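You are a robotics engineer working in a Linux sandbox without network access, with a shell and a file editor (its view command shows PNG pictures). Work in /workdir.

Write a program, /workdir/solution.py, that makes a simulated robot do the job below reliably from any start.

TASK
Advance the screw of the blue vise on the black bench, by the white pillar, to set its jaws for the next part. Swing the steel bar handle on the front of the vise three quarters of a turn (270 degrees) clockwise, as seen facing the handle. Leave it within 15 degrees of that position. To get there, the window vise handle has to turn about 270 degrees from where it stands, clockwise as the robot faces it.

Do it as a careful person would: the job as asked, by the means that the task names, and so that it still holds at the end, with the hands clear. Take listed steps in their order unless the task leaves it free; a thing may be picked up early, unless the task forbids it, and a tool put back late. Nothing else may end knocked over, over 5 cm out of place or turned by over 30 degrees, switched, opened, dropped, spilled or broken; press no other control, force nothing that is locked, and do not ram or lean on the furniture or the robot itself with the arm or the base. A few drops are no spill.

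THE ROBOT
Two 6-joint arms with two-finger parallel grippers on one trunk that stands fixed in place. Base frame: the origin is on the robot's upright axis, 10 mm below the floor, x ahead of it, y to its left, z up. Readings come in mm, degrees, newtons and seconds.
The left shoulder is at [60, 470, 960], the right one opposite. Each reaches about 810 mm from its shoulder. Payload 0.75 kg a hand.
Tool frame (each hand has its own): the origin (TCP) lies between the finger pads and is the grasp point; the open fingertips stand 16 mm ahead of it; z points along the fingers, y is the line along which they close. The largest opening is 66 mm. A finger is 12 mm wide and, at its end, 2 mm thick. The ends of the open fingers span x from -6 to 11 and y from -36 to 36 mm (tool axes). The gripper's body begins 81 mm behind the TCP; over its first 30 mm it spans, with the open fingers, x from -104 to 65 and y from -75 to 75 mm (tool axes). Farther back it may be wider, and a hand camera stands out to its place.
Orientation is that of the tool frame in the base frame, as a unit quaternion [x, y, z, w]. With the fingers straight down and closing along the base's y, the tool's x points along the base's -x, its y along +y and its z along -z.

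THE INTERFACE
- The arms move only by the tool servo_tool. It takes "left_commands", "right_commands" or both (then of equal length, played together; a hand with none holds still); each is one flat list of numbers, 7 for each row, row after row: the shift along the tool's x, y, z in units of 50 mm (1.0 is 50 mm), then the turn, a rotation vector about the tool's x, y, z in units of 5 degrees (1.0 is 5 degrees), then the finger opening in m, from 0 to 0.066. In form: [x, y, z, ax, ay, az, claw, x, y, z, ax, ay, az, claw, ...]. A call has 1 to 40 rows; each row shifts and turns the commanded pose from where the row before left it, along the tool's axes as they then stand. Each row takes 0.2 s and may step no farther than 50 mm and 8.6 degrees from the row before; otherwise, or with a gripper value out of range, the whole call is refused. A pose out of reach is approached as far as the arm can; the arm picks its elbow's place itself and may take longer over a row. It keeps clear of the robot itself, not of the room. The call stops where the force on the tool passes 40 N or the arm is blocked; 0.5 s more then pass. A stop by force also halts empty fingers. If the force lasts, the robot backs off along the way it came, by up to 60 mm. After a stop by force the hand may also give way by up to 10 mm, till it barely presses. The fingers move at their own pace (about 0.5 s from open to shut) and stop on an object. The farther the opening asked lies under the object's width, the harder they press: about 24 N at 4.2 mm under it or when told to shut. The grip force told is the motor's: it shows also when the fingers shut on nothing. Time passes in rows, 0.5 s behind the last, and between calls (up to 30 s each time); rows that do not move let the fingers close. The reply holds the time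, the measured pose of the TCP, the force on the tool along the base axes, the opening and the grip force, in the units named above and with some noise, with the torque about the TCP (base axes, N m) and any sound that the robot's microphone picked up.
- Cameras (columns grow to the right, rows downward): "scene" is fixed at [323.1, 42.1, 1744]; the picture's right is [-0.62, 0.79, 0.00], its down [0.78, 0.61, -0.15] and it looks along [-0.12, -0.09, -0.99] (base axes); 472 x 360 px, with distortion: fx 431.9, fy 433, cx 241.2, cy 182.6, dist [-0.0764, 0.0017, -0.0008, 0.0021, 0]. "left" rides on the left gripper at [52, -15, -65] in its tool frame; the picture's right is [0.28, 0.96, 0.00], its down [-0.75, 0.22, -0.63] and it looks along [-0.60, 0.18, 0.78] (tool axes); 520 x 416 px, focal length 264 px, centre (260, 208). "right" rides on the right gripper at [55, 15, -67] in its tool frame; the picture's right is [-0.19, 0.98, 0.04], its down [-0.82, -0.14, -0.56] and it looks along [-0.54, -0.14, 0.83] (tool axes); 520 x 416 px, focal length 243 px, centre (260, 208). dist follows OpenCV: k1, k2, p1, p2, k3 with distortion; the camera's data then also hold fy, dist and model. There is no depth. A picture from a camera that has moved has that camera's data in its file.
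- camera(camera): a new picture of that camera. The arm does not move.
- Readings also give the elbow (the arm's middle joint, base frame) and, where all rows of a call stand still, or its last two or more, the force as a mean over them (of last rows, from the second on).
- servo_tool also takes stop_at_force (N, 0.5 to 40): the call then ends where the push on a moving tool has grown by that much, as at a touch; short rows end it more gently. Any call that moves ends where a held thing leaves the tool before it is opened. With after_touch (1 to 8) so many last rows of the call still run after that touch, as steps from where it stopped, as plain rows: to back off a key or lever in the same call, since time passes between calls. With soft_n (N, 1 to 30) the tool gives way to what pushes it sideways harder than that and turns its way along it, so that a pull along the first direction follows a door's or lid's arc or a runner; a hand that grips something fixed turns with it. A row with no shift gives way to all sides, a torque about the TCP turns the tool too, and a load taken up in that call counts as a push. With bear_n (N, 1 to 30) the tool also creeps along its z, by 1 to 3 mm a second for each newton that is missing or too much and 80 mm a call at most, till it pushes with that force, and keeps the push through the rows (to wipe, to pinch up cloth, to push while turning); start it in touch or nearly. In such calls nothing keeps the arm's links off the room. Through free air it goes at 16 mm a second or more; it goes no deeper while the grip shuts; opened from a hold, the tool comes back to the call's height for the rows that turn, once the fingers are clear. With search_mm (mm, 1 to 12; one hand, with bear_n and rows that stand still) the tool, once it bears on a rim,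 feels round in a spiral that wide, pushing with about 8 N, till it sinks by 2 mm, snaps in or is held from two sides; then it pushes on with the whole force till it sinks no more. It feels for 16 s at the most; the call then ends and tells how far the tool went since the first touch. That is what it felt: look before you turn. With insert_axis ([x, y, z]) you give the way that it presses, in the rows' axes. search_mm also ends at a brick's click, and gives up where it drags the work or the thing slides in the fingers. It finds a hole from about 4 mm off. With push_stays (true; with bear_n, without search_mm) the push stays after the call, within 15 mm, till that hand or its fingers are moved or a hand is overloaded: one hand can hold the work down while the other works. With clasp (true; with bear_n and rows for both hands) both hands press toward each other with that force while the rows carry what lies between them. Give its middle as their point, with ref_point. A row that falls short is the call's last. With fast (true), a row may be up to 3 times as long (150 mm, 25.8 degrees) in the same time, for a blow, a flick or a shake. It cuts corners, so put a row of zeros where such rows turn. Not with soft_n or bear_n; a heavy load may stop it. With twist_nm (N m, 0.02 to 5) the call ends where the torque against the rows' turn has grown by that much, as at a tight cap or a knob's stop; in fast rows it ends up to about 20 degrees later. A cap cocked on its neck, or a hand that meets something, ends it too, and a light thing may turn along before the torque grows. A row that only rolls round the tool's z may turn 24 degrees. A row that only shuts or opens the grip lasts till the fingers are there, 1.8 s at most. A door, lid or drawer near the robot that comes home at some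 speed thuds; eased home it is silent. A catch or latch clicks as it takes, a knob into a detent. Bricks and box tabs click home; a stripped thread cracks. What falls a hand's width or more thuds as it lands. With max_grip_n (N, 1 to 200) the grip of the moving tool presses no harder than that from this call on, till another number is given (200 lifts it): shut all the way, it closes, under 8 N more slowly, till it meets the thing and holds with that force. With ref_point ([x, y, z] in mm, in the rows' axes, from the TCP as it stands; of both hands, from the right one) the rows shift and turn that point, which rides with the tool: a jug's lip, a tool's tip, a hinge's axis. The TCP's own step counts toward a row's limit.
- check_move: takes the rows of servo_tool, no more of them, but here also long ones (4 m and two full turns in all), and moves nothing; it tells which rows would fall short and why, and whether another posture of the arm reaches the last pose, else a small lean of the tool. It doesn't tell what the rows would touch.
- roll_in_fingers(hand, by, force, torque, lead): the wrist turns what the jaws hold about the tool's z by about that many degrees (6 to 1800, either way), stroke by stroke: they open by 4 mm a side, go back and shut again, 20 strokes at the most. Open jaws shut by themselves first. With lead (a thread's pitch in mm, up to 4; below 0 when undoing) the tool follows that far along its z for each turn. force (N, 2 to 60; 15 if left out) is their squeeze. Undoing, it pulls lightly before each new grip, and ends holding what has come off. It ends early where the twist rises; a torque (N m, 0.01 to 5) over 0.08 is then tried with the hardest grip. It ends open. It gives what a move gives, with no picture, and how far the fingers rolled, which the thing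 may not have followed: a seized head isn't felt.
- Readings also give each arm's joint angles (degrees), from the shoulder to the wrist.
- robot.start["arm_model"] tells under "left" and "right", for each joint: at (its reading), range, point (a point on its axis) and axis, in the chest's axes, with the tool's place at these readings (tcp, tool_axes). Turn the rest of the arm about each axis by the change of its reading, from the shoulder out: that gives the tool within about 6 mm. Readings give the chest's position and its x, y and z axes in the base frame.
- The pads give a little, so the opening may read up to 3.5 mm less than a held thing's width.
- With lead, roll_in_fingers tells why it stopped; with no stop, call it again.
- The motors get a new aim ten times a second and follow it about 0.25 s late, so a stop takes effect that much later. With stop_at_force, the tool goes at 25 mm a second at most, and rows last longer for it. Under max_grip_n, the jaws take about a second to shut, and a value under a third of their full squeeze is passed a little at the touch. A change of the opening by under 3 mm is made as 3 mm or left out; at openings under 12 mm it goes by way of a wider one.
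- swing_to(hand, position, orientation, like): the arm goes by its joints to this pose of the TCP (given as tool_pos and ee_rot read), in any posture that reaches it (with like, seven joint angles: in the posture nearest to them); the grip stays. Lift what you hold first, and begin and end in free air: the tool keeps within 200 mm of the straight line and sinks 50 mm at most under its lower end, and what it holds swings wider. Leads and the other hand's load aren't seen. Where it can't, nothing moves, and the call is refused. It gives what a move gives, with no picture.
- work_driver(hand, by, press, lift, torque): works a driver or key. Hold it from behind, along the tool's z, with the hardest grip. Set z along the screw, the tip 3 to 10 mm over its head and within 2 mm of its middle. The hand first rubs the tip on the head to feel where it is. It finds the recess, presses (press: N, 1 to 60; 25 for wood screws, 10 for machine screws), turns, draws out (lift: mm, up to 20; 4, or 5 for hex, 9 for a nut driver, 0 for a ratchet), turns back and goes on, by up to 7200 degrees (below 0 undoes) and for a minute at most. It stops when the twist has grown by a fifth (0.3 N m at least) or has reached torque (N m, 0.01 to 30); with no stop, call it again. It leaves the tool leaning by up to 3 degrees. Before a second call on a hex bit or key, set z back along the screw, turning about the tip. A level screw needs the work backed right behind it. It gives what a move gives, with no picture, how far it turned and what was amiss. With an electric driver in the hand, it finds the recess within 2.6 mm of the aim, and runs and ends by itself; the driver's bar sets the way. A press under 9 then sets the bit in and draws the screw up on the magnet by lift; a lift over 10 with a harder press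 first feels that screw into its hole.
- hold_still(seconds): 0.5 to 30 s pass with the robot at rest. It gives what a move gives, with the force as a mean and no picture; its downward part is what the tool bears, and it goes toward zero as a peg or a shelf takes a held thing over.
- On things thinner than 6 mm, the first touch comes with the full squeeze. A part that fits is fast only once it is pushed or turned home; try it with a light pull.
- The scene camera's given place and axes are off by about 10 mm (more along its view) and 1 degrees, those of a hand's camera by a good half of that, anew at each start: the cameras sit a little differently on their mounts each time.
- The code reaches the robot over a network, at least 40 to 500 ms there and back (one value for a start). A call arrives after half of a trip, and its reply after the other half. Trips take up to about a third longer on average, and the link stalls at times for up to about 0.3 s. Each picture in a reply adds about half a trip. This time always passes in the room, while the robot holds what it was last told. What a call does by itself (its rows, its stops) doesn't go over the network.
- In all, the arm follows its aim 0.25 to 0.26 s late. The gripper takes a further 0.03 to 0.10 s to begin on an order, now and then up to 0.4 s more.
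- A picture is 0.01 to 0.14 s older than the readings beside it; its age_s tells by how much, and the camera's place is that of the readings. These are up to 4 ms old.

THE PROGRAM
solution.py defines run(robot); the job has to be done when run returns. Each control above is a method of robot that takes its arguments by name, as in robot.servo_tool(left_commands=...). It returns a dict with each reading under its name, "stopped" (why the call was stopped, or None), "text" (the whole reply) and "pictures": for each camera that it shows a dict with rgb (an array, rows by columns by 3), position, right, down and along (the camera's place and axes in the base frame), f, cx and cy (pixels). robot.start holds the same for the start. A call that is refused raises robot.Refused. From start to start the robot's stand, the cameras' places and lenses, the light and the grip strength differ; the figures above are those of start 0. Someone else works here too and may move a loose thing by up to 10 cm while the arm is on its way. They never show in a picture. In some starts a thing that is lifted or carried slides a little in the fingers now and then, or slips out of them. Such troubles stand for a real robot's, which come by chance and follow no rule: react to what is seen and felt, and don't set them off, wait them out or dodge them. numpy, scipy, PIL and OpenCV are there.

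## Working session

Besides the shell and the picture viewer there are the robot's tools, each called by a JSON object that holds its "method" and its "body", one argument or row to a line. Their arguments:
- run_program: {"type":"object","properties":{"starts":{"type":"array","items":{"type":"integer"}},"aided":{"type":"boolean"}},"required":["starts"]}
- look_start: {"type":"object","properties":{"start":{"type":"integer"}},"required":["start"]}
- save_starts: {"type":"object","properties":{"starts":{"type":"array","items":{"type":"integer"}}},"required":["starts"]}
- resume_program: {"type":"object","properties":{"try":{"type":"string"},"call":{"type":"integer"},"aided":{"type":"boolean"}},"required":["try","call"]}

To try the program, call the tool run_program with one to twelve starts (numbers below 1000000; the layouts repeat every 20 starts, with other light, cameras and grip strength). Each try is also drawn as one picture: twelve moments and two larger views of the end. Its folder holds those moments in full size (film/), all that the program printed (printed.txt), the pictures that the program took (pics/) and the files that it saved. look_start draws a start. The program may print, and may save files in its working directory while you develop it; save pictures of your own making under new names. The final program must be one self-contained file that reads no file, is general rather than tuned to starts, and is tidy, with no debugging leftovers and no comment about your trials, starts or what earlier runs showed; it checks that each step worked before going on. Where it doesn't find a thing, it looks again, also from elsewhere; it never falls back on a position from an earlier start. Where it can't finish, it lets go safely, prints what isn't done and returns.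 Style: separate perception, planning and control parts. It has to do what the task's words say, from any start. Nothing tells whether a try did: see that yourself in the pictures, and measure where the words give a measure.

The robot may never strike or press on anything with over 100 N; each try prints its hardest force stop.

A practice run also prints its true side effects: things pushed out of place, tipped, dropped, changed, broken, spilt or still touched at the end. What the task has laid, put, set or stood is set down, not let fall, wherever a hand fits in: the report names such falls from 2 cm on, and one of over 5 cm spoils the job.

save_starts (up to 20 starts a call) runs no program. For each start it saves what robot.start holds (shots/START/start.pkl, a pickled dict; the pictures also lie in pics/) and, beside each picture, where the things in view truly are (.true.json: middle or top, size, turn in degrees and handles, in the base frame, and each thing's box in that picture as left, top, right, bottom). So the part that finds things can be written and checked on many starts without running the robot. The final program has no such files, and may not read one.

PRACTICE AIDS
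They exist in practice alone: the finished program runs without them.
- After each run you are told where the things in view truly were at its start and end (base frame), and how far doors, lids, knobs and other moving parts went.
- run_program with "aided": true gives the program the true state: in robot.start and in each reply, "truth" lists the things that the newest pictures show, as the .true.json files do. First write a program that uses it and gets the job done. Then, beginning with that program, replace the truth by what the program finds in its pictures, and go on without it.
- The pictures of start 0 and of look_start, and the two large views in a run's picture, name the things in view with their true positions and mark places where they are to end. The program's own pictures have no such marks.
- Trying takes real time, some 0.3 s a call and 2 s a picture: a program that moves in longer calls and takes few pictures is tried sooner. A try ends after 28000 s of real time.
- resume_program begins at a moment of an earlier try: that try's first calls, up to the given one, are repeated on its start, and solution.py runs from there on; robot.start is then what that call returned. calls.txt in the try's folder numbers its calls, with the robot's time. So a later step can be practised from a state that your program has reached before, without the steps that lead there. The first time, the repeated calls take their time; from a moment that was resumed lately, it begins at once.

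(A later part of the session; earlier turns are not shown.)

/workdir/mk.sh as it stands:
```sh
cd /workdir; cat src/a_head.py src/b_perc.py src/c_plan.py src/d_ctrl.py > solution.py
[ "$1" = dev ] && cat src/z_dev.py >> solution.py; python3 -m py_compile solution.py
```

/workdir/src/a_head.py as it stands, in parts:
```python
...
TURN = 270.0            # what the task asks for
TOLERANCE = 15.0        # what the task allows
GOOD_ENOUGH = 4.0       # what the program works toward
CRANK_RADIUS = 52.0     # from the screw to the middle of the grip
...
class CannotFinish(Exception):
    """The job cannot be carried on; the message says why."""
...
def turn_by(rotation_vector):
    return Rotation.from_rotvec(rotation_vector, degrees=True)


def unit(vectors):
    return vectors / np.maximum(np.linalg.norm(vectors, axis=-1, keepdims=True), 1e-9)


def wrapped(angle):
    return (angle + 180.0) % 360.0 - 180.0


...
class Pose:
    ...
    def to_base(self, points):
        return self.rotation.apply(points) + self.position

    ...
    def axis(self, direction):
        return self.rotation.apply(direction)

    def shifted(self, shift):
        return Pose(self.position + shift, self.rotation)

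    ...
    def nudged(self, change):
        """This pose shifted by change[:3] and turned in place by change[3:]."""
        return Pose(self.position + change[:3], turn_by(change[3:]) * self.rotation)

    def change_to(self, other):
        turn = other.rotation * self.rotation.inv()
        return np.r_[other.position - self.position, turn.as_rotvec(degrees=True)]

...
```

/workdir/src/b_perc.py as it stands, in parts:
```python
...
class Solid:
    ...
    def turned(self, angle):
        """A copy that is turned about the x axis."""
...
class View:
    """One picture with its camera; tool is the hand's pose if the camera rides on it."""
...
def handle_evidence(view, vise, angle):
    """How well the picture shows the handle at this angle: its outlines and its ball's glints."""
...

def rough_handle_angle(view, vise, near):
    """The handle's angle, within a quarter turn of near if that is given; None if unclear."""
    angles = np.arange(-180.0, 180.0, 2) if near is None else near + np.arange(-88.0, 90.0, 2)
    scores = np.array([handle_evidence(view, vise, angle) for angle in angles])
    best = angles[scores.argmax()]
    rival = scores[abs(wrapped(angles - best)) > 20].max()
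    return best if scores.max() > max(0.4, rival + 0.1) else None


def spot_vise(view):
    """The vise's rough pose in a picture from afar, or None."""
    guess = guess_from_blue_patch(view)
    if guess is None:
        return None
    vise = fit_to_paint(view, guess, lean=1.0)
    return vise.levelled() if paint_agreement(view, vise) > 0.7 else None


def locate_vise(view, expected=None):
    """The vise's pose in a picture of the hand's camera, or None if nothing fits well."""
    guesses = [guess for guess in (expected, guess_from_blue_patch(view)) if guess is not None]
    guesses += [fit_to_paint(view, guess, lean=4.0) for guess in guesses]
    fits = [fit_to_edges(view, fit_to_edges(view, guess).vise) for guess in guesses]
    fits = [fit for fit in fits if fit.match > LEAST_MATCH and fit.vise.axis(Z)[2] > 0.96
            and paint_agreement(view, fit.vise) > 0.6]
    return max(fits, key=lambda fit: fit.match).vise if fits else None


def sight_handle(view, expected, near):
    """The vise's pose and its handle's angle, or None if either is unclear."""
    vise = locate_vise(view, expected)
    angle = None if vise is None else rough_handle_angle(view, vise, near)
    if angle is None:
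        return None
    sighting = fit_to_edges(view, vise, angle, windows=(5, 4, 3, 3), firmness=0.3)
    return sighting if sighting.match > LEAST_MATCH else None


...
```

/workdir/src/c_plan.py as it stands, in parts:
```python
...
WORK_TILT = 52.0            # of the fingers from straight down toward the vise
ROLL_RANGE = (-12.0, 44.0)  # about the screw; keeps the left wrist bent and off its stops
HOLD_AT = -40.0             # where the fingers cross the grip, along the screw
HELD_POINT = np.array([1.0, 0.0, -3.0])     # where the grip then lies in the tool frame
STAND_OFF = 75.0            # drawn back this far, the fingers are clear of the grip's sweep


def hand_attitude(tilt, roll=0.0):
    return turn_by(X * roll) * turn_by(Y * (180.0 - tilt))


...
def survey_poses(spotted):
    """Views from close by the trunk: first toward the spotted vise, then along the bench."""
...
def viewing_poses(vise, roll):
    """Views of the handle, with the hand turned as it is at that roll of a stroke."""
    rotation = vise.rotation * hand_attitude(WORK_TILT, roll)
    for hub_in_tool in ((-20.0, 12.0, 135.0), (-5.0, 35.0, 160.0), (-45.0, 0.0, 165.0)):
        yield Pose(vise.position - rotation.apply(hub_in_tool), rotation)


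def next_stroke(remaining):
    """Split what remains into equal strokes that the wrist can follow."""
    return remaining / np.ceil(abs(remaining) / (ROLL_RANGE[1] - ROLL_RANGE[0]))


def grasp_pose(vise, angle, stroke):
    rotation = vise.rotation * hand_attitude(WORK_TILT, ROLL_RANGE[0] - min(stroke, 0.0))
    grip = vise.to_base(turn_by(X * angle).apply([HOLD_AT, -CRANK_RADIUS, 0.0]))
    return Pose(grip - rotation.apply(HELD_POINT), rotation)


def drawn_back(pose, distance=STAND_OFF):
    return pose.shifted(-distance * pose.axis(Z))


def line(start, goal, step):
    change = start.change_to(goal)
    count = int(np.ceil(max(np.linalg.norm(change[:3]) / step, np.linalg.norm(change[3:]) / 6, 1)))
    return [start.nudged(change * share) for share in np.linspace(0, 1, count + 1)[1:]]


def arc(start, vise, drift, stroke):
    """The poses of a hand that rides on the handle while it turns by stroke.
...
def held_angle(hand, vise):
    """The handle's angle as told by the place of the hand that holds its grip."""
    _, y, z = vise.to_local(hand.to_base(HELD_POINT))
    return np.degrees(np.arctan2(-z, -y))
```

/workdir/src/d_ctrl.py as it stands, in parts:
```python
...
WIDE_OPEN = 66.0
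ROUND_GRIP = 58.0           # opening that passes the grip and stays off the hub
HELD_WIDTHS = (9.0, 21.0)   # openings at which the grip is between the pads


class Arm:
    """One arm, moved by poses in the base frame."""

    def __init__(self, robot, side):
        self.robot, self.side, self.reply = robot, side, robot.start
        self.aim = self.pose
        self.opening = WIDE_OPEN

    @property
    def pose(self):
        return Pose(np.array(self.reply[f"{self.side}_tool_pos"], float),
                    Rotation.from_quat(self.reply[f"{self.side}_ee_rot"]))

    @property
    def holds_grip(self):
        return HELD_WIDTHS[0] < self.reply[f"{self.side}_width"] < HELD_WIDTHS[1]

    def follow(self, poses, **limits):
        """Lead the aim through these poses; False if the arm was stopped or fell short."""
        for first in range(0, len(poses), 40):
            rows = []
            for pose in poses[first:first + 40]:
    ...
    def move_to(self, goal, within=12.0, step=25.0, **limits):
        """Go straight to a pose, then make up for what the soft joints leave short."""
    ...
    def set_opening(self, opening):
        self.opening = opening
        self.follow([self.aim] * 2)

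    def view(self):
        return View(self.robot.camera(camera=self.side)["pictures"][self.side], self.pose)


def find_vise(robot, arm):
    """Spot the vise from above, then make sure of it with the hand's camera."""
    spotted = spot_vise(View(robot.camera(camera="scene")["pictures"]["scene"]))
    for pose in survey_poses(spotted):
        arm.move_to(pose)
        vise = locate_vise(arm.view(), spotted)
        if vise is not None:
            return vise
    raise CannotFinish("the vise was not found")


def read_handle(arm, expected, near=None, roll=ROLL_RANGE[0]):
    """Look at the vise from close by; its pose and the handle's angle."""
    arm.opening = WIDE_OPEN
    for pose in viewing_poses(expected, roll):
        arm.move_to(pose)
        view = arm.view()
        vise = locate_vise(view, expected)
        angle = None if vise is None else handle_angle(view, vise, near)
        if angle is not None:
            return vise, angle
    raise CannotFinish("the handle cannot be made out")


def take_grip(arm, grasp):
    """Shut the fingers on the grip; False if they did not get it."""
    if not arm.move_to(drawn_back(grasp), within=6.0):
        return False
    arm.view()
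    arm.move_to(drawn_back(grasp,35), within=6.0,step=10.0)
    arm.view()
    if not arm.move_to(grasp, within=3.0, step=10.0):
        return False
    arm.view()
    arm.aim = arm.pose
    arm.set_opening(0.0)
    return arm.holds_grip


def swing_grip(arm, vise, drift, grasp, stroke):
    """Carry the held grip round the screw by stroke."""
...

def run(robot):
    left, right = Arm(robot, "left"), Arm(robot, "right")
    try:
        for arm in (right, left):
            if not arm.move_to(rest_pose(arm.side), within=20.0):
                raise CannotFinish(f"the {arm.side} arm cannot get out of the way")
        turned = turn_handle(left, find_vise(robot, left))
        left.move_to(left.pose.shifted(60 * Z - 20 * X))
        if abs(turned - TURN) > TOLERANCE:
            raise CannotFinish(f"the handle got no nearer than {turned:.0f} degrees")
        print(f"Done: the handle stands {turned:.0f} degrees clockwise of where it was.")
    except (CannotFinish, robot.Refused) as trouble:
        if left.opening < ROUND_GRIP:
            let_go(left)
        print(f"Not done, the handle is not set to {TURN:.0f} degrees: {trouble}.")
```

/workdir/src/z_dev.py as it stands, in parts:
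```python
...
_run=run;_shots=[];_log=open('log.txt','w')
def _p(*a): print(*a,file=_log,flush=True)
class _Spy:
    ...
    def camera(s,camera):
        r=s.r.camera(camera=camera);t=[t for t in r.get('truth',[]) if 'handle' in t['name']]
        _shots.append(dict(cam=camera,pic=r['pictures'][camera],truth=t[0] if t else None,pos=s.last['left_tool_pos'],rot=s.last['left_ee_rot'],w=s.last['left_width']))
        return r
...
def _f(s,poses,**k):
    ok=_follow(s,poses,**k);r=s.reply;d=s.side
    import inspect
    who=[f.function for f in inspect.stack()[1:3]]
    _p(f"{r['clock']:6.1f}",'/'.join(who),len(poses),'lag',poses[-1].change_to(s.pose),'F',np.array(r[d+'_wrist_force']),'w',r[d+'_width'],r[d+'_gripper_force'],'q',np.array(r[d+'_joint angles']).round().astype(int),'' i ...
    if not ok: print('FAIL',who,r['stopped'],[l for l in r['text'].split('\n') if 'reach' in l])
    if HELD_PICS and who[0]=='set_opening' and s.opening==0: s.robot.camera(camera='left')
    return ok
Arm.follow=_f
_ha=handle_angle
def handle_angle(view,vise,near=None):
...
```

```bash
cd /workdir && python3 - <<'EOF'
p='src/b_perc.py';s=open(p).read()
old=s[s.index("def rough_handle_angle"):s.index("def spot_vise")]
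new='''def rough_handle_angle(view, vise, near):
    """The handle's angle, within a quarter turn of near if that is given; None if unclear."""
    if near is None:
        angles, least = np.arange(-180.0, 180.0, 2), 0.6
    else:
        angles, least = near + np.arange(-88.0, 90.0, 2), 0.35
    scores = np.array([handle_evidence(view, vise, angle) for angle in angles])
    best = angles[scores.argmax()]
    rival = scores[abs(wrapped(angles - best)) > 20].max()
    return best if scores.max() > max(least, rival + 0.1) else None


'''
s=s.replace(old,new).replace("def locate_vise(view, expected=None):","def locate_vise(view, expected):").replace("def sight_handle(view, expected, near):","def sight_handle(view, expected, near=None):")
open(p,'w').write(s)

p='src/a_head.py';s=open(p).read()
s=s.replace("GOOD_ENOUGH = 4.0 ","GOOD_ENOUGH = 5.0 ")
open(p,'w').write(s)

p='src/c_plan.py';s=open(p).read()
old=s[s.index("def grasp_pose"):s.index("def drawn_back")]
new='''def grasp_pose(sighting, stroke):
    """The hand's pose on the grip, rolled so that the wrist has room for the stroke."""
    vise = sighting.vise
    rotation = vise.rotation * hand_attitude(WORK_TILT, ROLL_RANGE[0] - min(stroke, 0.0))
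    grip = vise.to_base(turn_by(X * sighting.angle).apply([HOLD_AT, -CRANK_RADIUS, 0.0]))
    return Pose(grip - rotation.apply(HELD_POINT), rotation)


'''
s=s.replace(old,new)
s=s.replace('''    return np.degrees(np.arctan2(-z, -y))

''','''    return np.degrees(np.arctan2(-z, -y))


def step_along_arc(hand, vise, angle):
    """The shift of a hand on the grip that turns the handle by a small angle."""
    return np.radians(angle) * np.cross(vise.axis(X), hand.to_base(HELD_POINT) - vise.position)

''')
s=s.replace('''STAND_OFF = 75.0            # drawn back this far, the fingers are clear of the grip's sweep
''','''STAND_OFF = 75.0            # drawn back this far, the fingers are clear of the grip's sweep
LAST_LOOK = 40.0            # this far short of the grip, the hand checks its aim
''')
open(p,'w').write(s)

p='src/d_ctrl.py';s=open(p).read()
s=s[:s.index("def find_vise")]+'''def find_vise(robot, arm):
    """Spot the vise from above, then make sure of it with the hand's camera."""
    spotted = spot_vise(View(robot.camera(camera="scene")["pictures"]["scene"]))
    for pose in survey_poses(spotted):
        arm.move_to(pose)
        sighting = sight_handle(arm.view(), spotted)
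        if sighting is not None:
            return sighting.vise
    raise CannotFinish("the vise was not found")


def read_handle(arm, vise, near=None, roll=ROLL_RANGE[0]):
    """Look at the vise from close by, from one place after another till its handle is clear."""
    arm.opening = WIDE_OPEN
    for pose in viewing_poses(vise, roll):
        arm.move_to(pose)
        sighting = sight_handle(arm.view(), vise, near)
        if sighting is not None:
            return sighting
    raise CannotFinish("the handle cannot be made out")


def read_untouched_handle(arm, vise):
    """Read the handle at both ends of the wrist's roll; the sighting and the drift (see arc)."""
    for _ in range(3):
        rolled = read_handle(arm, vise, roll=ROLL_RANGE[1])
        sighting = read_handle(arm, vise)
        vise, difference = sighting.vise, wrapped(rolled.angle - sighting.angle)
        if abs(difference) < 6:
            sighting.angle += difference / 2
            return sighting, vise.change_to(rolled.vise) / (ROLL_RANGE[1] - ROLL_RANGE[0])
    raise CannotFinish("the readings of the handle's angle disagree")


def take_grip(arm, sighting, stroke):
    """Shut the fingers on the grip; the vise's pose as last seen, or None if they missed."""
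    grasp = grasp_pose(sighting, stroke)
    if not (arm.move_to(drawn_back(grasp), within=8.0)
            and arm.move_to(drawn_back(grasp, LAST_LOOK), within=6.0, step=12.0)):
        return None
    sighting = sight_again(arm.view(), sighting) or sighting
    if not arm.move_to(grasp_pose(sighting, stroke), within=3.0, step=10.0):
        return None
    arm.aim = arm.pose
    arm.set_opening(0.0)
    return sighting.vise if arm.holds_grip else None


def swing_grip(arm, vise, drift, stroke, exact):
    """Carry the held grip round the screw by stroke; how far it went by the arm's readings.

    With exact, gentle pushes make up for what the soft joints leave short.
    """
    start = held_angle(arm.pose, vise)
    free = arm.follow(arc(arm.pose, vise, drift, stroke))
    vise = vise.nudged(drift * stroke)
    for _ in range(5 if exact else 0):
        short = stroke - wrapped(held_angle(arm.pose, vise) - start)
        strained = np.linalg.norm(arm.strain) > MOST_STRAIN
        if short * np.sign(stroke) < 1.5 or strained or not (free and arm.holds_grip):
            break
        free = arm.follow([arm.aim.shifted(step_along_arc(arm.pose, vise, np.clip(short, -7, 7)))])
    return wrapped(held_angle(arm.pose, vise) - start)


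def let_go(arm):
    """Take the strain off the arm, open the fingers and draw them out of the grip's sweep."""
    if np.linalg.norm(arm.strain) > 10:
        arm.follow(line(arm.aim, arm.aim.shifted(6 * unit(arm.strain) - arm.strain), 5.0))
    arm.set_opening(ROUND_GRIP)
    clear = drawn_back(arm.pose)
    return any(arm.move_to(clear, step=15.0) for _ in range(2))


def turn_handle(arm, vise):
    """Stroke and look in turn till the handle stands at its goal; how far it has turned."""
    sighting, drift = read_untouched_handle(arm, vise)
    first = sighting.angle
    overrun = 0.0           # near the goal, what gripping and letting go add to a stroke
    idle = 0
    for _ in range(MOST_STROKES):
        before = sighting.angle
        remaining = first + TURN - before
        if abs(remaining) < GOOD_ENOUGH or idle == 4:
            break
        stroke = next_stroke(remaining)
        trimming = abs(remaining) < 25
        vise = take_grip(arm, sighting, stroke)
        if vise is not None:
            carried = swing_grip(arm, vise, drift, stroke - overrun, exact=stroke == remaining)
        if not let_go(arm):
            raise CannotFinish("the hand does not come free of the handle")
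        sighting = read_handle(arm, sighting.vise, near=before + stroke / 2)
        gained = sighting.angle - before
        overrun = np.clip(gained - carried, -12, 12) if trimming and vise is not None else 0.0
        idle = idle + 1 if gained / stroke < 0.15 else 0
        print(f"The handle has turned {sighting.angle - first:.0f} of {TURN:.0f} degrees.")
    return sighting.angle - first


'''+s[s.index("def run(robot)"):]
s=s.replace('''HELD_WIDTHS = (9.0, 21.0)   # openings at which the grip is between the pads
''','''HELD_WIDTHS = (9.0, 21.0)   # openings at which the grip is between the pads
MOST_STRAIN = 22.0          # no further push once the aim is this far ahead of the hand
MOST_STROKES = 16
''')
s=s.replace('''    @property
    def holds_grip''','''    @property
    def strain(self):
        return self.aim.position - self.pose.position

    @property
    def holds_grip''')
open(p,'w').write(s)

p='src/z_dev.py';s=open(p).read()
s=s[:s.index("_ha=handle_angle")]+'''_sh=sight_handle
def sight_handle(view,vise,near=None):
    a=_sh(view,vise,near);t=_shots[-1]['truth'];_shots[-1]['kind']='look';_shots[-1]['fit']=a and (a.vise.position,a.vise.rotation.as_quat(),a.angle,a.match)
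    if a is None: _p('   LOOK NONE',len(_shots)-1);print('LOOK NONE',len(_shots)-1)
    else: _p('   LOOK',round(a.angle,1),'true',t and t['now'],a.vise.position,a.vise.rotation.as_rotvec(degrees=True),round(a.match,2))
    return a
_sa=sight_again
def sight_again(view,e):
    a=_sa(view,e);_shots[-1]['kind']='again';_shots[-1]['fit']=a and (a.vise.position,a.vise.rotation.as_quat(),a.angle,a.match)
    if a is None: _p('   AGAIN NONE',len(_shots)-1);print('AGAIN NONE',len(_shots)-1)
    else: _p('   AGAIN',grasp_pose(e,1).change_to(grasp_pose(a,1)),round(a.match,2))
    return a
_sg=swing_grip
def swing_grip(arm,vise,drift,stroke,exact):
    c=_sg(arm,vise,drift,stroke,exact);_p('   STROKE',round(stroke,1),'read',round(c,1),exact,'drift',drift*56)
    return c
_tg=take_grip
def take_grip(*a):
    r=_tg(*a)
    if r is None: print('MISSED')
    return r
HELD_PICS=True
def run(robot):
    try: _run(_Spy(robot))
    finally: pickle.dump(_shots,open('shots.pkl','wb'))
'''
s=s.replace("r.get('truth',[])","(r.get('truth') or [])").replace("s.robot.camera(camera='left')","s.robot.camera(camera='left');_shots[-1]['kind']='held'")
open(p,'w').write(s)
EOF
bash mk.sh dev; awk 'length>100' src/[a-d]*.py
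```

```text
(no output)
```

{"method": "run_program", "body": {
  "starts": [4,15,9,7]
}}

```text
start 4: the program ran to its end; ended at 167 s after 117 calls; force stops 0; side effects: none; picture: runs/008_start4/film.png
truly, at the start (base frame, mm): window vise handle middle [442.0, 145.0, 974.0], turned to 0.0 degrees (shut 0.0, open 3600.0); window vise jaw middle [505.0, 158.0, 1003.0], slid to 0.0 (shut 0.0, open 50.0); combination wrench middle [659.0, -187.0, 912.0], turned 34.0 degrees; combination wrench middle [608.0, -355.0, 913.0], turned 46.0 degrees
truly, at the end (base frame, mm): window vise handle middle [446.0, 159.0, 988.0], turned to 269.4 degrees (shut 0.0, open 3600.0); window vise jaw middle [508.0, 158.0, 1003.0], slid to 3.7 (shut 0.0, open 50.0); combination wrench middle [608.0, -355.0, 913.0], turned 46.0 degrees
truly, parts that move: window vise handle turns from 0 (shut) to 3600 (open) degrees: 0 at the start, 0 to 287.2 on the way, 269.4 at the end; window vise jaw slides from 0 (shut) to 50 (open) mm: 0 at the start, 0 to 4 on the way, 3.7 at the end
The handle has turned 49 of 270 degrees.
The handle has turned 96 of 270 degrees.
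The handle has turned 132 of 270 degrees.
The handle has turned 171 of 270 degrees.
The handle has turned 219 of 270 degrees.
The handle has turned 280 of 270 degrees.
The handle has turned 277 of 270 degrees.
The handle has turned 270 of 270 degrees.
Done: the handle stands 270 degrees clockwise of where it was.

start 15: the program ran to its end; ended at 137 s after 86 calls; force stops 0; side effects: none; picture: runs/008_start15/film.png
truly, at the start (base frame, mm): window vise handle middle [359.0, 138.0, 971.0], turned to 0.0 degrees (shut 0.0, open 3600.0); window vise jaw middle [420.0, 158.0, 1000.0], slid to 0.0 (shut 0.0, open 50.0); combination wrench middle [611.0, -67.0, 910.0], turned 18.0 degrees; combination wrench middle [638.0, -234.0, 909.0], turned 71.0 degrees
truly, at the end (base frame, mm): window vise handle middle [362.0, 151.0, 985.0], turned to 272.5 degrees (shut 0.0, open 3600.0); window vise jaw middle [424.0, 159.0, 1000.0], slid to 3.8 (shut 0.0, open 50.0)
truly, parts that move: window vise handle turns from 0 (shut) to 3600 (open) degrees: 0 at the start, 0 to 272.5 on the way, 272.5 at the end; window vise jaw slides from 0 (shut) to 50 (open) mm: 0 at the start, 0 to 3.8 on the way, 3.8 at the end
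The handle has turned 53 of 270 degrees.
The handle has turned 107 of 270 degrees.
The handle has turned 159 of 270 degrees.
The handle has turned 213 of 270 degrees.
The handle has turned 243 of 270 degrees.
The handle has turned 272 of 270 degrees.
Done: the handle stands 272 degrees clockwise of where it was.

start 9: the program ran to its end; ended at 146 s after 89 calls; force stops 0; side effects: none; picture: runs/008_start9/film.png
truly, at the start (base frame, mm): window vise handle middle [449.0, 57.0, 970.0], turned to 0.0 degrees (shut 0.0, open 3600.0); window vise jaw middle [512.0, 70.0, 1000.0], slid to 0.0 (shut 0.0, open 50.0); combination wrench middle [644.0, -307.0, 908.0], turned 12.0 degrees; combination wrench middle [675.0, -189.0, 909.0], turned -11.0 degrees
truly, at the end (base frame, mm): window vise handle middle [454.0, 70.0, 984.0], turned to 274.3 degrees (shut 0.0, open 3600.0); window vise jaw middle [516.0, 70.0, 1000.0], slid to 3.8 (shut 0.0, open 50.0)
truly, parts that move: window vise handle turns from 0 (shut) to 3600 (open) degrees: 0 at the start, 0 to 274.3 on the way, 274.3 at the end; window vise jaw slides from 0 (shut) to 50 (open) mm: 0 at the start, 0 to 3.8 on the way, 3.8 at the end
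The handle has turned 49 of 270 degrees.
The handle has turned 98 of 270 degrees.
The handle has turned 139 of 270 degrees.
The handle has turned 178 of 270 degrees.
The handle has turned 220 of 270 degrees.
The handle has turned 274 of 270 degrees.
Done: the handle stands 274 degrees clockwise of where it was.

start 7: the program ran to its end; ended at 168 s after 114 calls; force stops 0; side effects: none; picture: runs/008_start7/film.png
truly, at the start (base frame, mm): window vise handle middle [383.0, 158.0, 962.0], turned to 0.0 degrees (shut 0.0, open 3600.0); window vise jaw middle [444.0, 178.0, 991.0], slid to 0.0 (shut 0.0, open 50.0); combination wrench middle [620.0, -28.0, 901.0], turned 2.0 degrees; combination wrench middle [653.0, -174.0, 900.0], turned 62.0 degrees
truly, at the end (base frame, mm): window vise handle middle [385.0, 172.0, 975.0], turned to 269.4 degrees (shut 0.0, open 3600.0); window vise jaw middle [447.0, 179.0, 991.0], slid to 3.7 (shut 0.0, open 50.0); combination wrench middle [601.0, -410.0, 900.0], turned 39.0 degrees
truly, parts that move: window vise handle turns from 0 (shut) to 3600 (open) degrees: 0 at the start, 0 to 286 on the way, 269.4 at the end; window vise jaw slides from 0 (shut) to 50 (open) mm: 0 at the start, 0 to 4 on the way, 3.7 at the end
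The handle has turned 51 of 270 degrees.
The handle has turned 92 of 270 degrees.
The handle has turned 127 of 270 degrees.
The handle has turned 169 of 270 degrees.
The handle has turned 218 of 270 degrees.
The handle has turned 279 of 270 degrees.
The handle has turned 279 of 270 degrees.
The handle has turned 270 of 270 degrees.
Done: the handle stands 270 degrees clockwise of where it was.
```

```bash
cd /workdir && cut -c1-170 runs/008_start4/log.txt | tail -75; grep -h "STROKE\|LOOK\|AGAIN" runs/008_start7/log.txt
```

```text
   STROKE 43.4 read 39.3 False drift [ 2.5  4.8 -7.   1.8  1.2  2.3]
  69.2 set_opening/let_go 2 lag [-1.  -2.3 -2.8 -0.4  0.6 -0.1] F [-1.2  1.4 -0.1] w 58.1 0.0 q [ 60  18   0 110 -65  65  80] 
  70.8 move_to/<genexpr> 5 lag [  3.9   1.7 -11.5   1.9  -0.1   0.1] F [ 0.8  0.8 -9.8] w 58.1 0.0 q [ 69  15   0 108 -60  74  78] 
  71.7 move_to/<genexpr> 1 lag [-0.7 -0.4  0.5  0.1 -0.1  0. ] F [  1.8   0.5 -10.2] w 58.1 0.0 q [ 70  13   0 108 -59  75  77] 
  73.9 move_to/read_handle 8 lag [-0.4 -1.2  5.2 -0.4 -0.2  0.3] F [  4.  -14.3   2. ] w 66.0 0.1 q [ 69  -8   0 118 -57  52 102] 
   LOOK 132.5 true None [439.2 152.1 965.1] [ 0.3  0.2 -3.1] 0.86
  76.8 move_to/take_grip 4 lag [-1.4 -1.4 10.9 -2.  -0.5  0. ] F [ 0.1 -3.5  5.1] w 66.0 0.1 q [ 61  -9   0 132 -72  39 117] 
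  77.8 move_to/take_grip 1 lag [ 0.3  0.5  1.1 -0.6 -0.4 -0.2] F [ 0.2 -0.9  6.5] w 66.0 0.0 q [ 61  -7   0 132 -73  39 118] 
  79.0 move_to/take_grip 3 lag [-2.1  3.6 -4.8  0.9  0.5  0.1] F [-9.7  9.3  0.8] w 66.0 0.0 q [ 57  -1   0 131 -78  35 121] 
  79.9 move_to/take_grip 1 lag [ 1.   0.5 -1.3  0.2  0.1  0.2] F [-7.2  9.5  0.5] w 66.0 0.0 q [ 57  -1   0 130 -78  35 122] 
   AGAIN [ 3.9  2.3  2.8 -0.   0.   0.3] 0.76
  81.8 move_to/take_grip 4 lag [ 0.  -1.7  2.1  0.2 -0.  -0.2] F [-9.6  8.6  2.7] w 66.0 0.1 q [ 52   6   0 126 -85  31 126] 
  83.3 set_opening/take_grip 2 lag [ 2.6  2.6 -3.7 -0.4  0.5  1. ] F [-5.4  7.3  0. ] w 15.4 21.2 q [ 52   6   0 126 -85  31 127] 
  86.8 swing_grip/swing_grip 12 lag [-0.1  0.1 -2.5 -0.7  0.4  0. ] F [-7.2 14.7  0.5] w 15.4 21.4 q [ 59  15   0 110 -66  68  76] 
   STROKE 45.9 read 43.3 False drift [ 2.5  4.8 -7.   1.8  1.2  2.3]
  88.8 set_opening/let_go 2 lag [-0.1  0.1 -2.4 -0.6  0.4  0.2] F [-1.7  4.2 -1.4] w 57.6 0.1 q [ 59  15   0 110 -66  68  76] 
  90.7 move_to/<genexpr> 6 lag [  2.4  -0.2 -12.3   2.1   0.3  -0.1] F [ 2.3  2.2 -9.3] w 57.6 0.1 q [ 68  13   0 107 -61  78  74] 
  91.5 move_to/<genexpr> 1 lag [-0.7 -0.7  0.8  0.  -0.1 -0. ] F [ 0.7  0.9 -9.3] w 57.6 0.1 q [ 69  11   0 107 -60  78  74] 
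  93.8 move_to/read_handle 8 lag [-0.1 -1.7  4.9 -0.4 -0.1 -0.1] F [  3.7 -14.9   1.8] w 65.6 0.0 q [ 69  -8   0 119 -58  51 103] 
   LOOK 170.8 true None [440.6 152.1 964.8] [ 0.1  0.2 -3.3] 0.77
  96.9 move_to/take_grip 4 lag [-1.3 -0.6  0.9 -0.7 -0.2  0.3] F [  5.8 -14.3   0.6] w 65.6 0.1 q [ 59 -13   0 132 -65  39 107] 
  98.3 move_to/take_grip 4 lag [-1.9  4.3  5.5 -0.9 -0.3 -0.2] F [-9.   9.2  1.1] w 65.6 0.1 q [ 54  -8   0 131 -71  34 111] 
  99.2 move_to/take_grip 1 lag [ 2.  -0.5  0.8 -0.1  0.  -0.1] F [-6.2 11.  -0.6] w 65.6 0.1 q [ 54  -7   0 130 -71  34 110] 
   AGAIN [-0.9  0.9  4.9  0.   0.7  0.3] 0.8
 101.2 move_to/take_grip 4 lag [-2.   0.8 -0.3  0.7 -0.1  0.1] F [-9.9  8.4  1.6] w 65.6 0.0 q [ 51   0   0 127 -75  31 113] 
 102.7 set_opening/take_grip 2 lag [ 2.9  3.5 -1.8 -0.2  0.4  0.9] F [-8.  12.1 -0.3] w 14.5 21.0 q [ 50   0   0 127 -74  31 113] 
 106.1 swing_grip/swing_grip 13 lag [-0.4  3.2 -3.2 -0.4  0.9  0.9] F [-9.7 18.8 -2.3] w 14.4 20.7 q [ 60  14   0 103 -63  75  66] 
   STROKE 49.7 read 45.3 False drift [ 2.5  4.8 -7.   1.8  1.2  2.3]
 107.8 set_opening/let_go 2 lag [-0.4  3.2 -3.1 -0.3  0.8  0.9] F [0.  1.1 0. ] w 58.3 0.1 q [ 60  14   0 103 -63  75  66] 
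 109.4 move_to/<genexpr> 5 lag [  5.4  -5.6 -10.8   1.8  -0.2  -1.1] F [ 1.1 -0.3 -9.5] w 58.3 0.1 q [ 70  14   0  98 -60  85  64] 
 110.3 move_to/<genexpr> 1 lag [ 0.5 -1.   2.3 -0.1 -0.3 -0.3] F [ 4.9 -9.  -4.3] w 58.3 0.2 q [ 70  12   0  98 -59  86  64] 
 112.7 move_to/read_handle 9 lag [-3.2 -1.5  2.8 -0.5  0.   0.4] F [  4.4 -14.    1.5] w 66.0 0.1 q [ 69  -8   0 120 -59  52 104] 
   LOOK 219.2 true None [440.8 151.7 965.7] [ 0.4  1.7 -2.7] 0.77
 115.5 move_to/take_grip 3 lag [ 0.  -0.1  1.1 -0.5 -0.3  0.5] F [  5.4 -13.    2.1] w 66.0 0.0 q [ 60 -14   0 122 -54  46  94] 
 116.8 move_to/take_grip 3 lag [-3.4  5.5  4.9 -0.9  0.5 -0.1] F [-8.4  9.7 -1.6] w 66.0 0.0 q [ 55 -11   0 122 -55  40  93] 
 117.6 move_to/take_grip 1 lag [ 1.6 -0.6  0.3 -0.2 -0.2 -0.2] F [-5.4 11.4 -2.4] w 66.0 0.0 q [ 55  -9   0 122 -57  40  95] 
   AGAIN [-1.7  0.1  2.9 -0.2 -0.3  0.2] 0.7
 119.6 move_to/take_grip 4 lag [-0.8  1.4  0.   0.4 -0.1 -0.1] F [-9.8  8.7 -0.2] w 66.0 0.2 q [ 52  -3   0 120 -61  35  98] 
 121.3 set_opening/take_grip 2 lag [ 2.2  1.2  0.7 -0.1 -0.2  0.5] F [-8.  10.4  0.7] w 14.6 21.1 q [ 52  -3   0 120 -62  35  99] 
 124.7 swing_grip/swing_grip 13 lag [-1.4 -0.5 -1.9 -0.   1.2  0.3] F [-12.4  19.6  -2.2] w 14.4 20.3 q [ 64  20   0  90 -61  81  59] 
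   STROKE 51.0 read 51.7 True drift [ 2.5  4.8 -7.   1.8  1.2  2.3]
 127.0 set_opening/let_go 2 lag [-1.5 -0.7 -1.9  0.3  1.1  0.2] F [-2.7  6.  -2.5] w 57.9 0.0 q [ 64  20   0  90 -61  81  59] 
 128.7 move_to/<genexpr> 5 lag [ 4.1 -2.4 -5.4  0.9 -1.1 -0.5] F [-1.7  8.5 -6.7] w 57.9 0.1 q [ 72  20   0  84 -60  91  57] 
 131.1 move_to/read_handle 9 lag [-2.1 -2.6 -0.8  0.3  0.   0.3] F [  4.4 -15.1   1.4] w 65.9 0.0 q [ 69  -7   0 117 -56  52 101] 
   LOOK 280.0 true None [440.1 151.4 965.9] [ 0.4  1.7 -2.5] 0.81
 133.8 move_to/take_grip 2 lag [-1.4  6.6  7.9 -1.8 -0.5 -0.4] F [-5.3 12.  -5.8] w 65.9 0.1 q [ 66  -5   0 107 -52  59  86] 
 134.7 move_to/take_grip 1 lag [ 1.3  0.1 -0.   0.3  0.2  0.4] F [-3.4 12.2 -5.2] w 65.9 0.0 q [ 67  -2   0 105 -51  61  85] 
 136.0 move_to/take_grip 3 lag [-1.1 -2.3  2.8  0.1  0.2  0.1] F [-3.2  4.1  2.8] w 65.9 0.1 q [ 63   1   0 105 -53  56  86] 
   AGAIN [-0.2  0.7  0.3 -0.1  0.1  0.1] 0.76
 138.2 move_to/take_grip 5 lag [-0.2 -0.8  0.7  0.  -0.1  0.1] F [-3.1  0.9  5.2] w 65.9 0.1 q [ 59   6   0 105 -55  50  87] 
 139.6 set_opening/take_grip 2 lag [ 1.6  0.3 -1.8 -0.3 -0.1  0. ] F [-1.2  4.9  0. ] w 14.8 21.0 q [ 59   6   0 106 -55  50  88] 
 141.1 swing_grip/swing_grip 3 lag [ 0.6 -7.5 -2.3  0.4 -0.5 -1.3] F [  6.5 -16.5   6.2] w 14.4 21.2 q [ 56   2   0 111 -58  40  96] 
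 141.9 swing_grip/swing_grip 1 lag [ 0.3 -8.8 -2.7  0.1 -0.3 -1.2] F [  7.  -18.1   6.5] w 14.1 21.6 q [ 56   2   0 112 -58  39  96] 
 142.8 swing_grip/swing_grip 1 lag [ 0.1 -8.5 -3.  -0.1 -0.3 -1.1] F [  7.1 -17.3   6.3] w 14.1 21.3 q [ 56   1   0 112 -58  39  96] 
   STROKE -9.8 read -10.1 True drift [ 2.5  4.8 -7.   1.8  1.2  2.3]
 144.4 set_opening/let_go 2 lag [ 0.  -8.5 -3.  -0.1 -0.3 -1.1] F [-1.4  0.4 -1.7] w 57.8 0.1 q [ 56   1   0 112 -58  39  96] 
 146.1 move_to/<genexpr> 5 lag [ 3.7  2.7 -7.   0.7  0.7  1. ] F [  7.  -13.1   1.2] w 57.8 0.0 q [ 63  -8   0 115 -52  49  93] 
 147.2 move_to/read_handle 2 lag [-1.7  1.1  2.3 -0.4 -0.3 -0.2] F [  5.8 -10.7   0.7] w 65.8 0.0 q [ 68  -8   0 118 -56  52 101] 
   LOOK 277.0 true None [440.5 151.1 965.9] [ 0.3  1.6 -2.4] 0.84
 149.6 move_to/take_grip 2 lag [-3.8  5.3  4.  -0.4 -0.3 -0.2] F [-5.4 11.5 -4.8] w 65.8 0.0 q [ 66  -6   0 109 -52  58  88] 
 151.1 move_to/take_grip 4 lag [0.4 1.7 0.5 0.3 0.4 0.3] F [-9.1 10.9 -2.9] w 65.8 0.1 q [ 62   0   0 108 -52  53  88] 
   AGAIN [-0.4  1.   0.9 -0.1  0.1  0.2] 0.77
 153.1 move_to/take_grip 4 lag [ 0.2 -0.6 -0.2  0.3  0.1  0.1] F [-7.9 11.  -0.6] w 65.8 0.1 q [ 58   4   0 107 -55  48  90] 
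 154.7 set_opening/take_grip 2 lag [ 1.3  0.  -1.3 -0.   0.   0.4] F [-7.5 13.6  0.2] w 14.7 20.8 q [ 58   5   0 107 -55  48  90] 
 156.4 swing_grip/swing_grip 4 lag [ 0.6 -9.7 -1.3  0.1 -0.2 -1. ] F [  3.9 -14.8   4.9] w 14.4 20.6 q [ 54   0   0 114 -59  34 102] 
 157.2 swing_grip/swing_grip 1 lag [  0.4 -11.7  -1.8  -0.   -0.2  -1. ] F [  2.6 -14.6   3.9] w 14.0 20.9 q [ 54   0   0 115 -59  33 102] 
 158.1 swing_grip/swing_grip 1 lag [  0.2 -12.5  -2.1  -0.3  -0.1  -0.9] F [  5.3 -16.7   2.4] w 13.9 21.0 q [ 54  -1   0 116 -59  33 102] 
   STROKE -13.9 read -13.0 True drift [ 2.5  4.8 -7.   1.8  1.2  2.3]
 159.1 let_go/turn_handle 2 lag [-0.  -5.4 -1.1 -0.4 -0.1 -0.7] F [-1.6  2.9  0.4] w 13.8 21.1 q [ 54  -1   0 116 -59  33 103] 
 160.6 set_opening/let_go 2 lag [ 0.9 -3.8 -0.9 -0.3 -0.4 -0.5] F [-0.7  1.8  0.6] w 57.6 0.1 q [ 54  -1   0 116 -60  33 103] 
 162.4 move_to/<genexpr> 5 lag [ 5.2 -2.3 -5.1  0.4  0.2  0.4] F [  8.5 -12.3   0.3] w 57.6 0.1 q [ 60 -11   0 118 -54  43  98] 
 163.4 move_to/read_handle 2 lag [-3.7  5.3  6.1 -0.6  0.  -0. ] F [-2.8 12.3 -3.6] w 65.6 0.2 q [ 69  -9   0 118 -55  52 101] 
   LOOK 270.1 true None [440.3 150.9 965.5] [ 0.3  1.7 -2.5] 0.79
 166.1 move_to/run 3 lag [  1.1  -2.7 -12.9   1.7   0.1   0.2] F [ 2.  -1.8 -9.6] w 65.6 0.0 q [ 72 -12   0 111 -51  62  93] 
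 167.0 move_to/run 1 lag [-1.8 -1.5  1.   0.3  0.2 -0.5] F [ 1.3 -1.7 -8.7] w 65.6 0.2 q [ 72 -13   0 110 -50  62  91] 
   LOOK -4.6 true None [378.5 169.9 976.7] [-1.   1.1 10.1] 0.82
   LOOK -0.1 true None [373.  160.6 963.1] [-3.4 -4.   5.7] 0.75
   LOOK 0.0 true None [372.1 158.6 966.7] [-4.8 -2.4  3.3] 0.75
   AGAIN [ 4.1  2.5 -7.3  0.   0.6  1.1] 0.63
   STROKE 54.0 read 49.8 False drift [ 0.9  2.  -3.6  1.4 -1.5  2.5]
   LOOK 50.8 true None [373.3 158.7 963.1] [-3.5 -0.6  6.9] 0.78
   AGAIN [-2.6  3.5 -0.3  0.1  0.1 -0.5] 0.75
   STROKE 54.8 read 52.0 False drift [ 0.9  2.  -3.6  1.4 -1.5  2.5]
   LOOK 91.6 true None [374.3 159.  963.4] [-3.5 -1.   6.5] 0.78
   AGAIN [-2.5  3.2 -0.3  0.4  0.1  0.2] 0.79
   STROKE 44.6 read 43.1 False drift [ 0.9  2.  -3.6  1.4 -1.5  2.5]
   LOOK 126.9 true None [375.5 158.7 963.2] [-3.5 -1.4  5.9] 0.77
   AGAIN [3.2 3.7 4.  0.2 0.2 0.1] 0.77
   STROKE 47.7 read 47.3 False drift [ 0.9  2.  -3.6  1.4 -1.5  2.5]
   LOOK 169.3 true None [373.9 158.8 964.2] [-3.6  0.2  6.2] 0.77
   AGAIN [0.8 1.5 4.2 0.4 0.2 0.4] 0.72
   STROKE 50.3 read 50.5 False drift [ 0.9  2.  -3.6  1.4 -1.5  2.5]
   LOOK 218.4 true None [376.  159.5 964.3] [-3.5 -0.1  6.9] 0.8
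   AGAIN [ 1.  -1.5  3.2  0.4  0.1 -0. ] 0.65
   STROKE 51.6 read 51.3 True drift [ 0.9  2.  -3.6  1.4 -1.5  2.5]
   LOOK 279.4 true None [376.6 159.4 963.8] [-3.5 -0.4  6.5] 0.82
   AGAIN [ 0.7 -1.8 -0.5  0.2 -0.3  0.4] 0.72
   STROKE -9.4 read -8.1 True drift [ 0.9  2.  -3.6  1.4 -1.5  2.5]
   LOOK 278.8 true None [377.5 158.5 964.2] [-3.5 -0.3  6.5] 0.75
   AGAIN [-0.2 -0.   0.5 -0.   0.3  0. ] 0.73
   STROKE -16.3 read -15.0 True drift [ 0.9  2.  -3.6  1.4 -1.5  2.5]
   LOOK 270.0 true None [377.9 159.1 963.3] [-3.5 -1.3  6.4] 0.77
```

View /workdir/runs/008_start4/film.png

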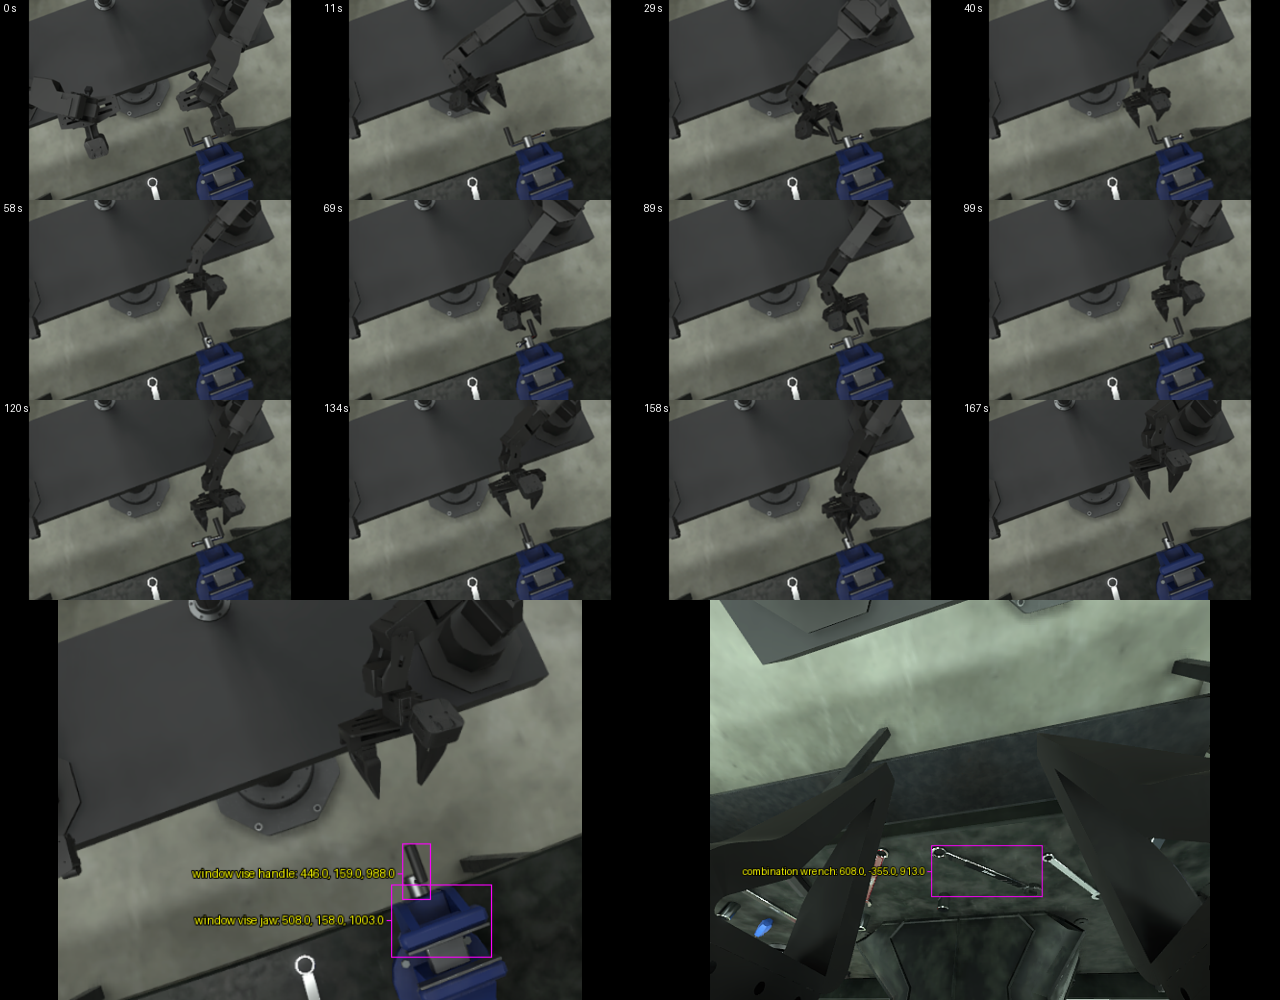

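```bash
cd /workdir && cat > tmp/summ.py <<'EOF'
import sys,re,glob,numpy as np
for p in sorted(glob.glob(f'/workdir/runs/{sys.argv[1]}*/log.txt')):
    a=None;c=None;out=[];F=0;W=[];lag=0;M=[];A=[];Q=[]
    for l in open(p):
        m=re.match(r'\s+LOOK (-?[\d.]+) .* ([\d.]+)$',l)
        if m:
            b=float(m[1]);M.append(float(m[2]))
            if c is not None: out.append(f'{a:.0f}:{b-a-c:+.0f}')
            a=b;c=None
        m=re.match(r'\s+AGAIN .*\] ([\d.]+)$',l)
        if m: A.append(float(m[1]))
        m=re.match(r'\s+STROKE (-?[\d.]+) read (-?[\d.]+)',l)
        if m: c=float(m[2])
        m=re.search(r'lag \[(.*?)\] F \[(.*?)\] w ([\d.]+) .* q \[(.*?)\]',l)
        if m:
            F=max(F,np.linalg.norm(np.array(m[2].split(),float)));Q.append(np.array(m[4].split(),float))
            if 'swing' in l: W.append(float(m[3]));lag=max(lag,np.linalg.norm(np.array(m[1].split(),float)[:3]))
    print(p.split('/')[-2],' '.join(out),'end',a,f'| F {F:.0f} lag {lag:.0f} w {min(W or [0])}-{max(W or [0])} match {min(M or [0])} {min(A or [0])}', 'q5min',np.min(Q,0)[5],'q6max',np.max(Q,0)[6])
EOF
python3 tmp/summ.py 008
```

```text
008_start15 1:-3 54:-2 108:+2 160:+2 214:+4 245:+2 end 273.4 | F 21 lag 9 w 13.4-14.2 match 0.74 0.64 q5min 46.0 q6max 135.0
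008_start4 1:-2 49:-5 97:-3 132:-5 171:+3 219:+9 280:+7 277:+6 end 270.1 | F 23 lag 13 w 13.9-15.4 match 0.73 0.65 q5min 31.0 q6max 127.0
008_start7 0:+1 51:-11 92:-8 127:-5 169:-1 218:+10 279:+8 279:+6 end 270.0 | F 30 lag 9 w 14.6-15.2 match 0.75 0.63 q5min 46.0 q6max 142.0
008_start9 1:-3 50:-2 98:+1 140:-2 179:+1 220:+1 end 274.4 | F 28 lag 6 w 16.0-17.2 match 0.72 0.62 q5min 35.0 q6max 122.0
```

```bash
cd /workdir && python3 - <<'EOF'
p='src/c_plan.py';s=open(p).read()
old=s[s.index("def grasp_pose"):s.index("def drawn_back")]
new='''def grasp_pose(sighting, stroke, side_step):
    """The hand's pose on the grip, rolled so that the wrist has room for the stroke.

    side_step shifts it along the fingers' closing line, against the camera's mounting error.
    """
    vise = sighting.vise
    rotation = vise.rotation * hand_attitude(WORK_TILT, ROLL_RANGE[0] - min(stroke, 0.0))
    grip = vise.to_base(turn_by(X * sighting.angle).apply([HOLD_AT, -CRANK_RADIUS, 0.0]))
    return Pose(grip + rotation.apply(side_step * Y - HELD_POINT), rotation)


def better_side_step(side_step, angle, extra):
    """Fingers that shut off-centre push the grip along; judge that from the extra turn seen."""
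    pushed = CRANK_RADIUS * np.radians(extra) * np.sin(np.radians(angle - ROLL_RANGE[0]))
    return np.clip(side_step - 0.75 * np.clip(pushed, -10, 10), -12, 12)


'''
s=s.replace(old,new)
open(p,'w').write(s)
p='src/d_ctrl.py';s=open(p).read()
s=s.replace("def take_grip(arm, sighting, stroke):","def take_grip(arm, sighting, stroke, side_step):").replace("grasp_pose(sighting, stroke)","grasp_pose(sighting, stroke, side_step)")
old=s[s.index("def turn_handle"):s.index("def run(robot)")]
new='''def turn_handle(arm, vise):
    """Stroke and look in turn till the handle stands at its goal; how far it has turned."""
    sighting, drift = read_untouched_handle(arm, vise)
    first, side_step, idle = sighting.angle, 0.0, 0
    for _ in range(MOST_STROKES):
        before = sighting.angle
        remaining = first + TURN - before
        if abs(remaining) < GOOD_ENOUGH or idle == MOST_IDLE_STROKES:
            break
        stroke = next_stroke(remaining)
        vise, carried = take_grip(arm, sighting, stroke, side_step), None
        if vise is not None:
            carried = swing_grip(arm, vise, drift, stroke, exact=stroke == remaining)
        if not let_go(arm):
            raise CannotFinish("the hand does not come free of the handle")
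        sighting = read_handle(arm, sighting.vise, near=before + stroke / 2)
        gained = sighting.angle - before
        if carried is not None:
            side_step = better_side_step(side_step, before, gained - carried)
        idle = idle + 1 if gained / stroke < 0.15 else 0
        print(f"The handle has turned {sighting.angle - first:.0f} of {TURN:.0f} degrees.")
    return sighting.angle - first


'''
s=s.replace(old,new).replace("MOST_STROKES = 16\n","MOST_STROKES = 16\nMOST_IDLE_STROKES = 4       # in a row that bring the handle no nearer\n")
open(p,'w').write(s)
p='src/z_dev.py';s=open(p).read()
s=s.replace("grasp_pose(e,1)","grasp_pose(e,1,0)").replace("grasp_pose(a,1)","grasp_pose(a,1,0)").replace("    r=_tg(*a)\n","    r=_tg(*a);_p('   SIDE',round(a[3],1))\n")
open(p,'w').write(s)
EOF
bash mk.sh dev; awk 'length>100' src/[a-d]*.py
```

```text
(no output)
```

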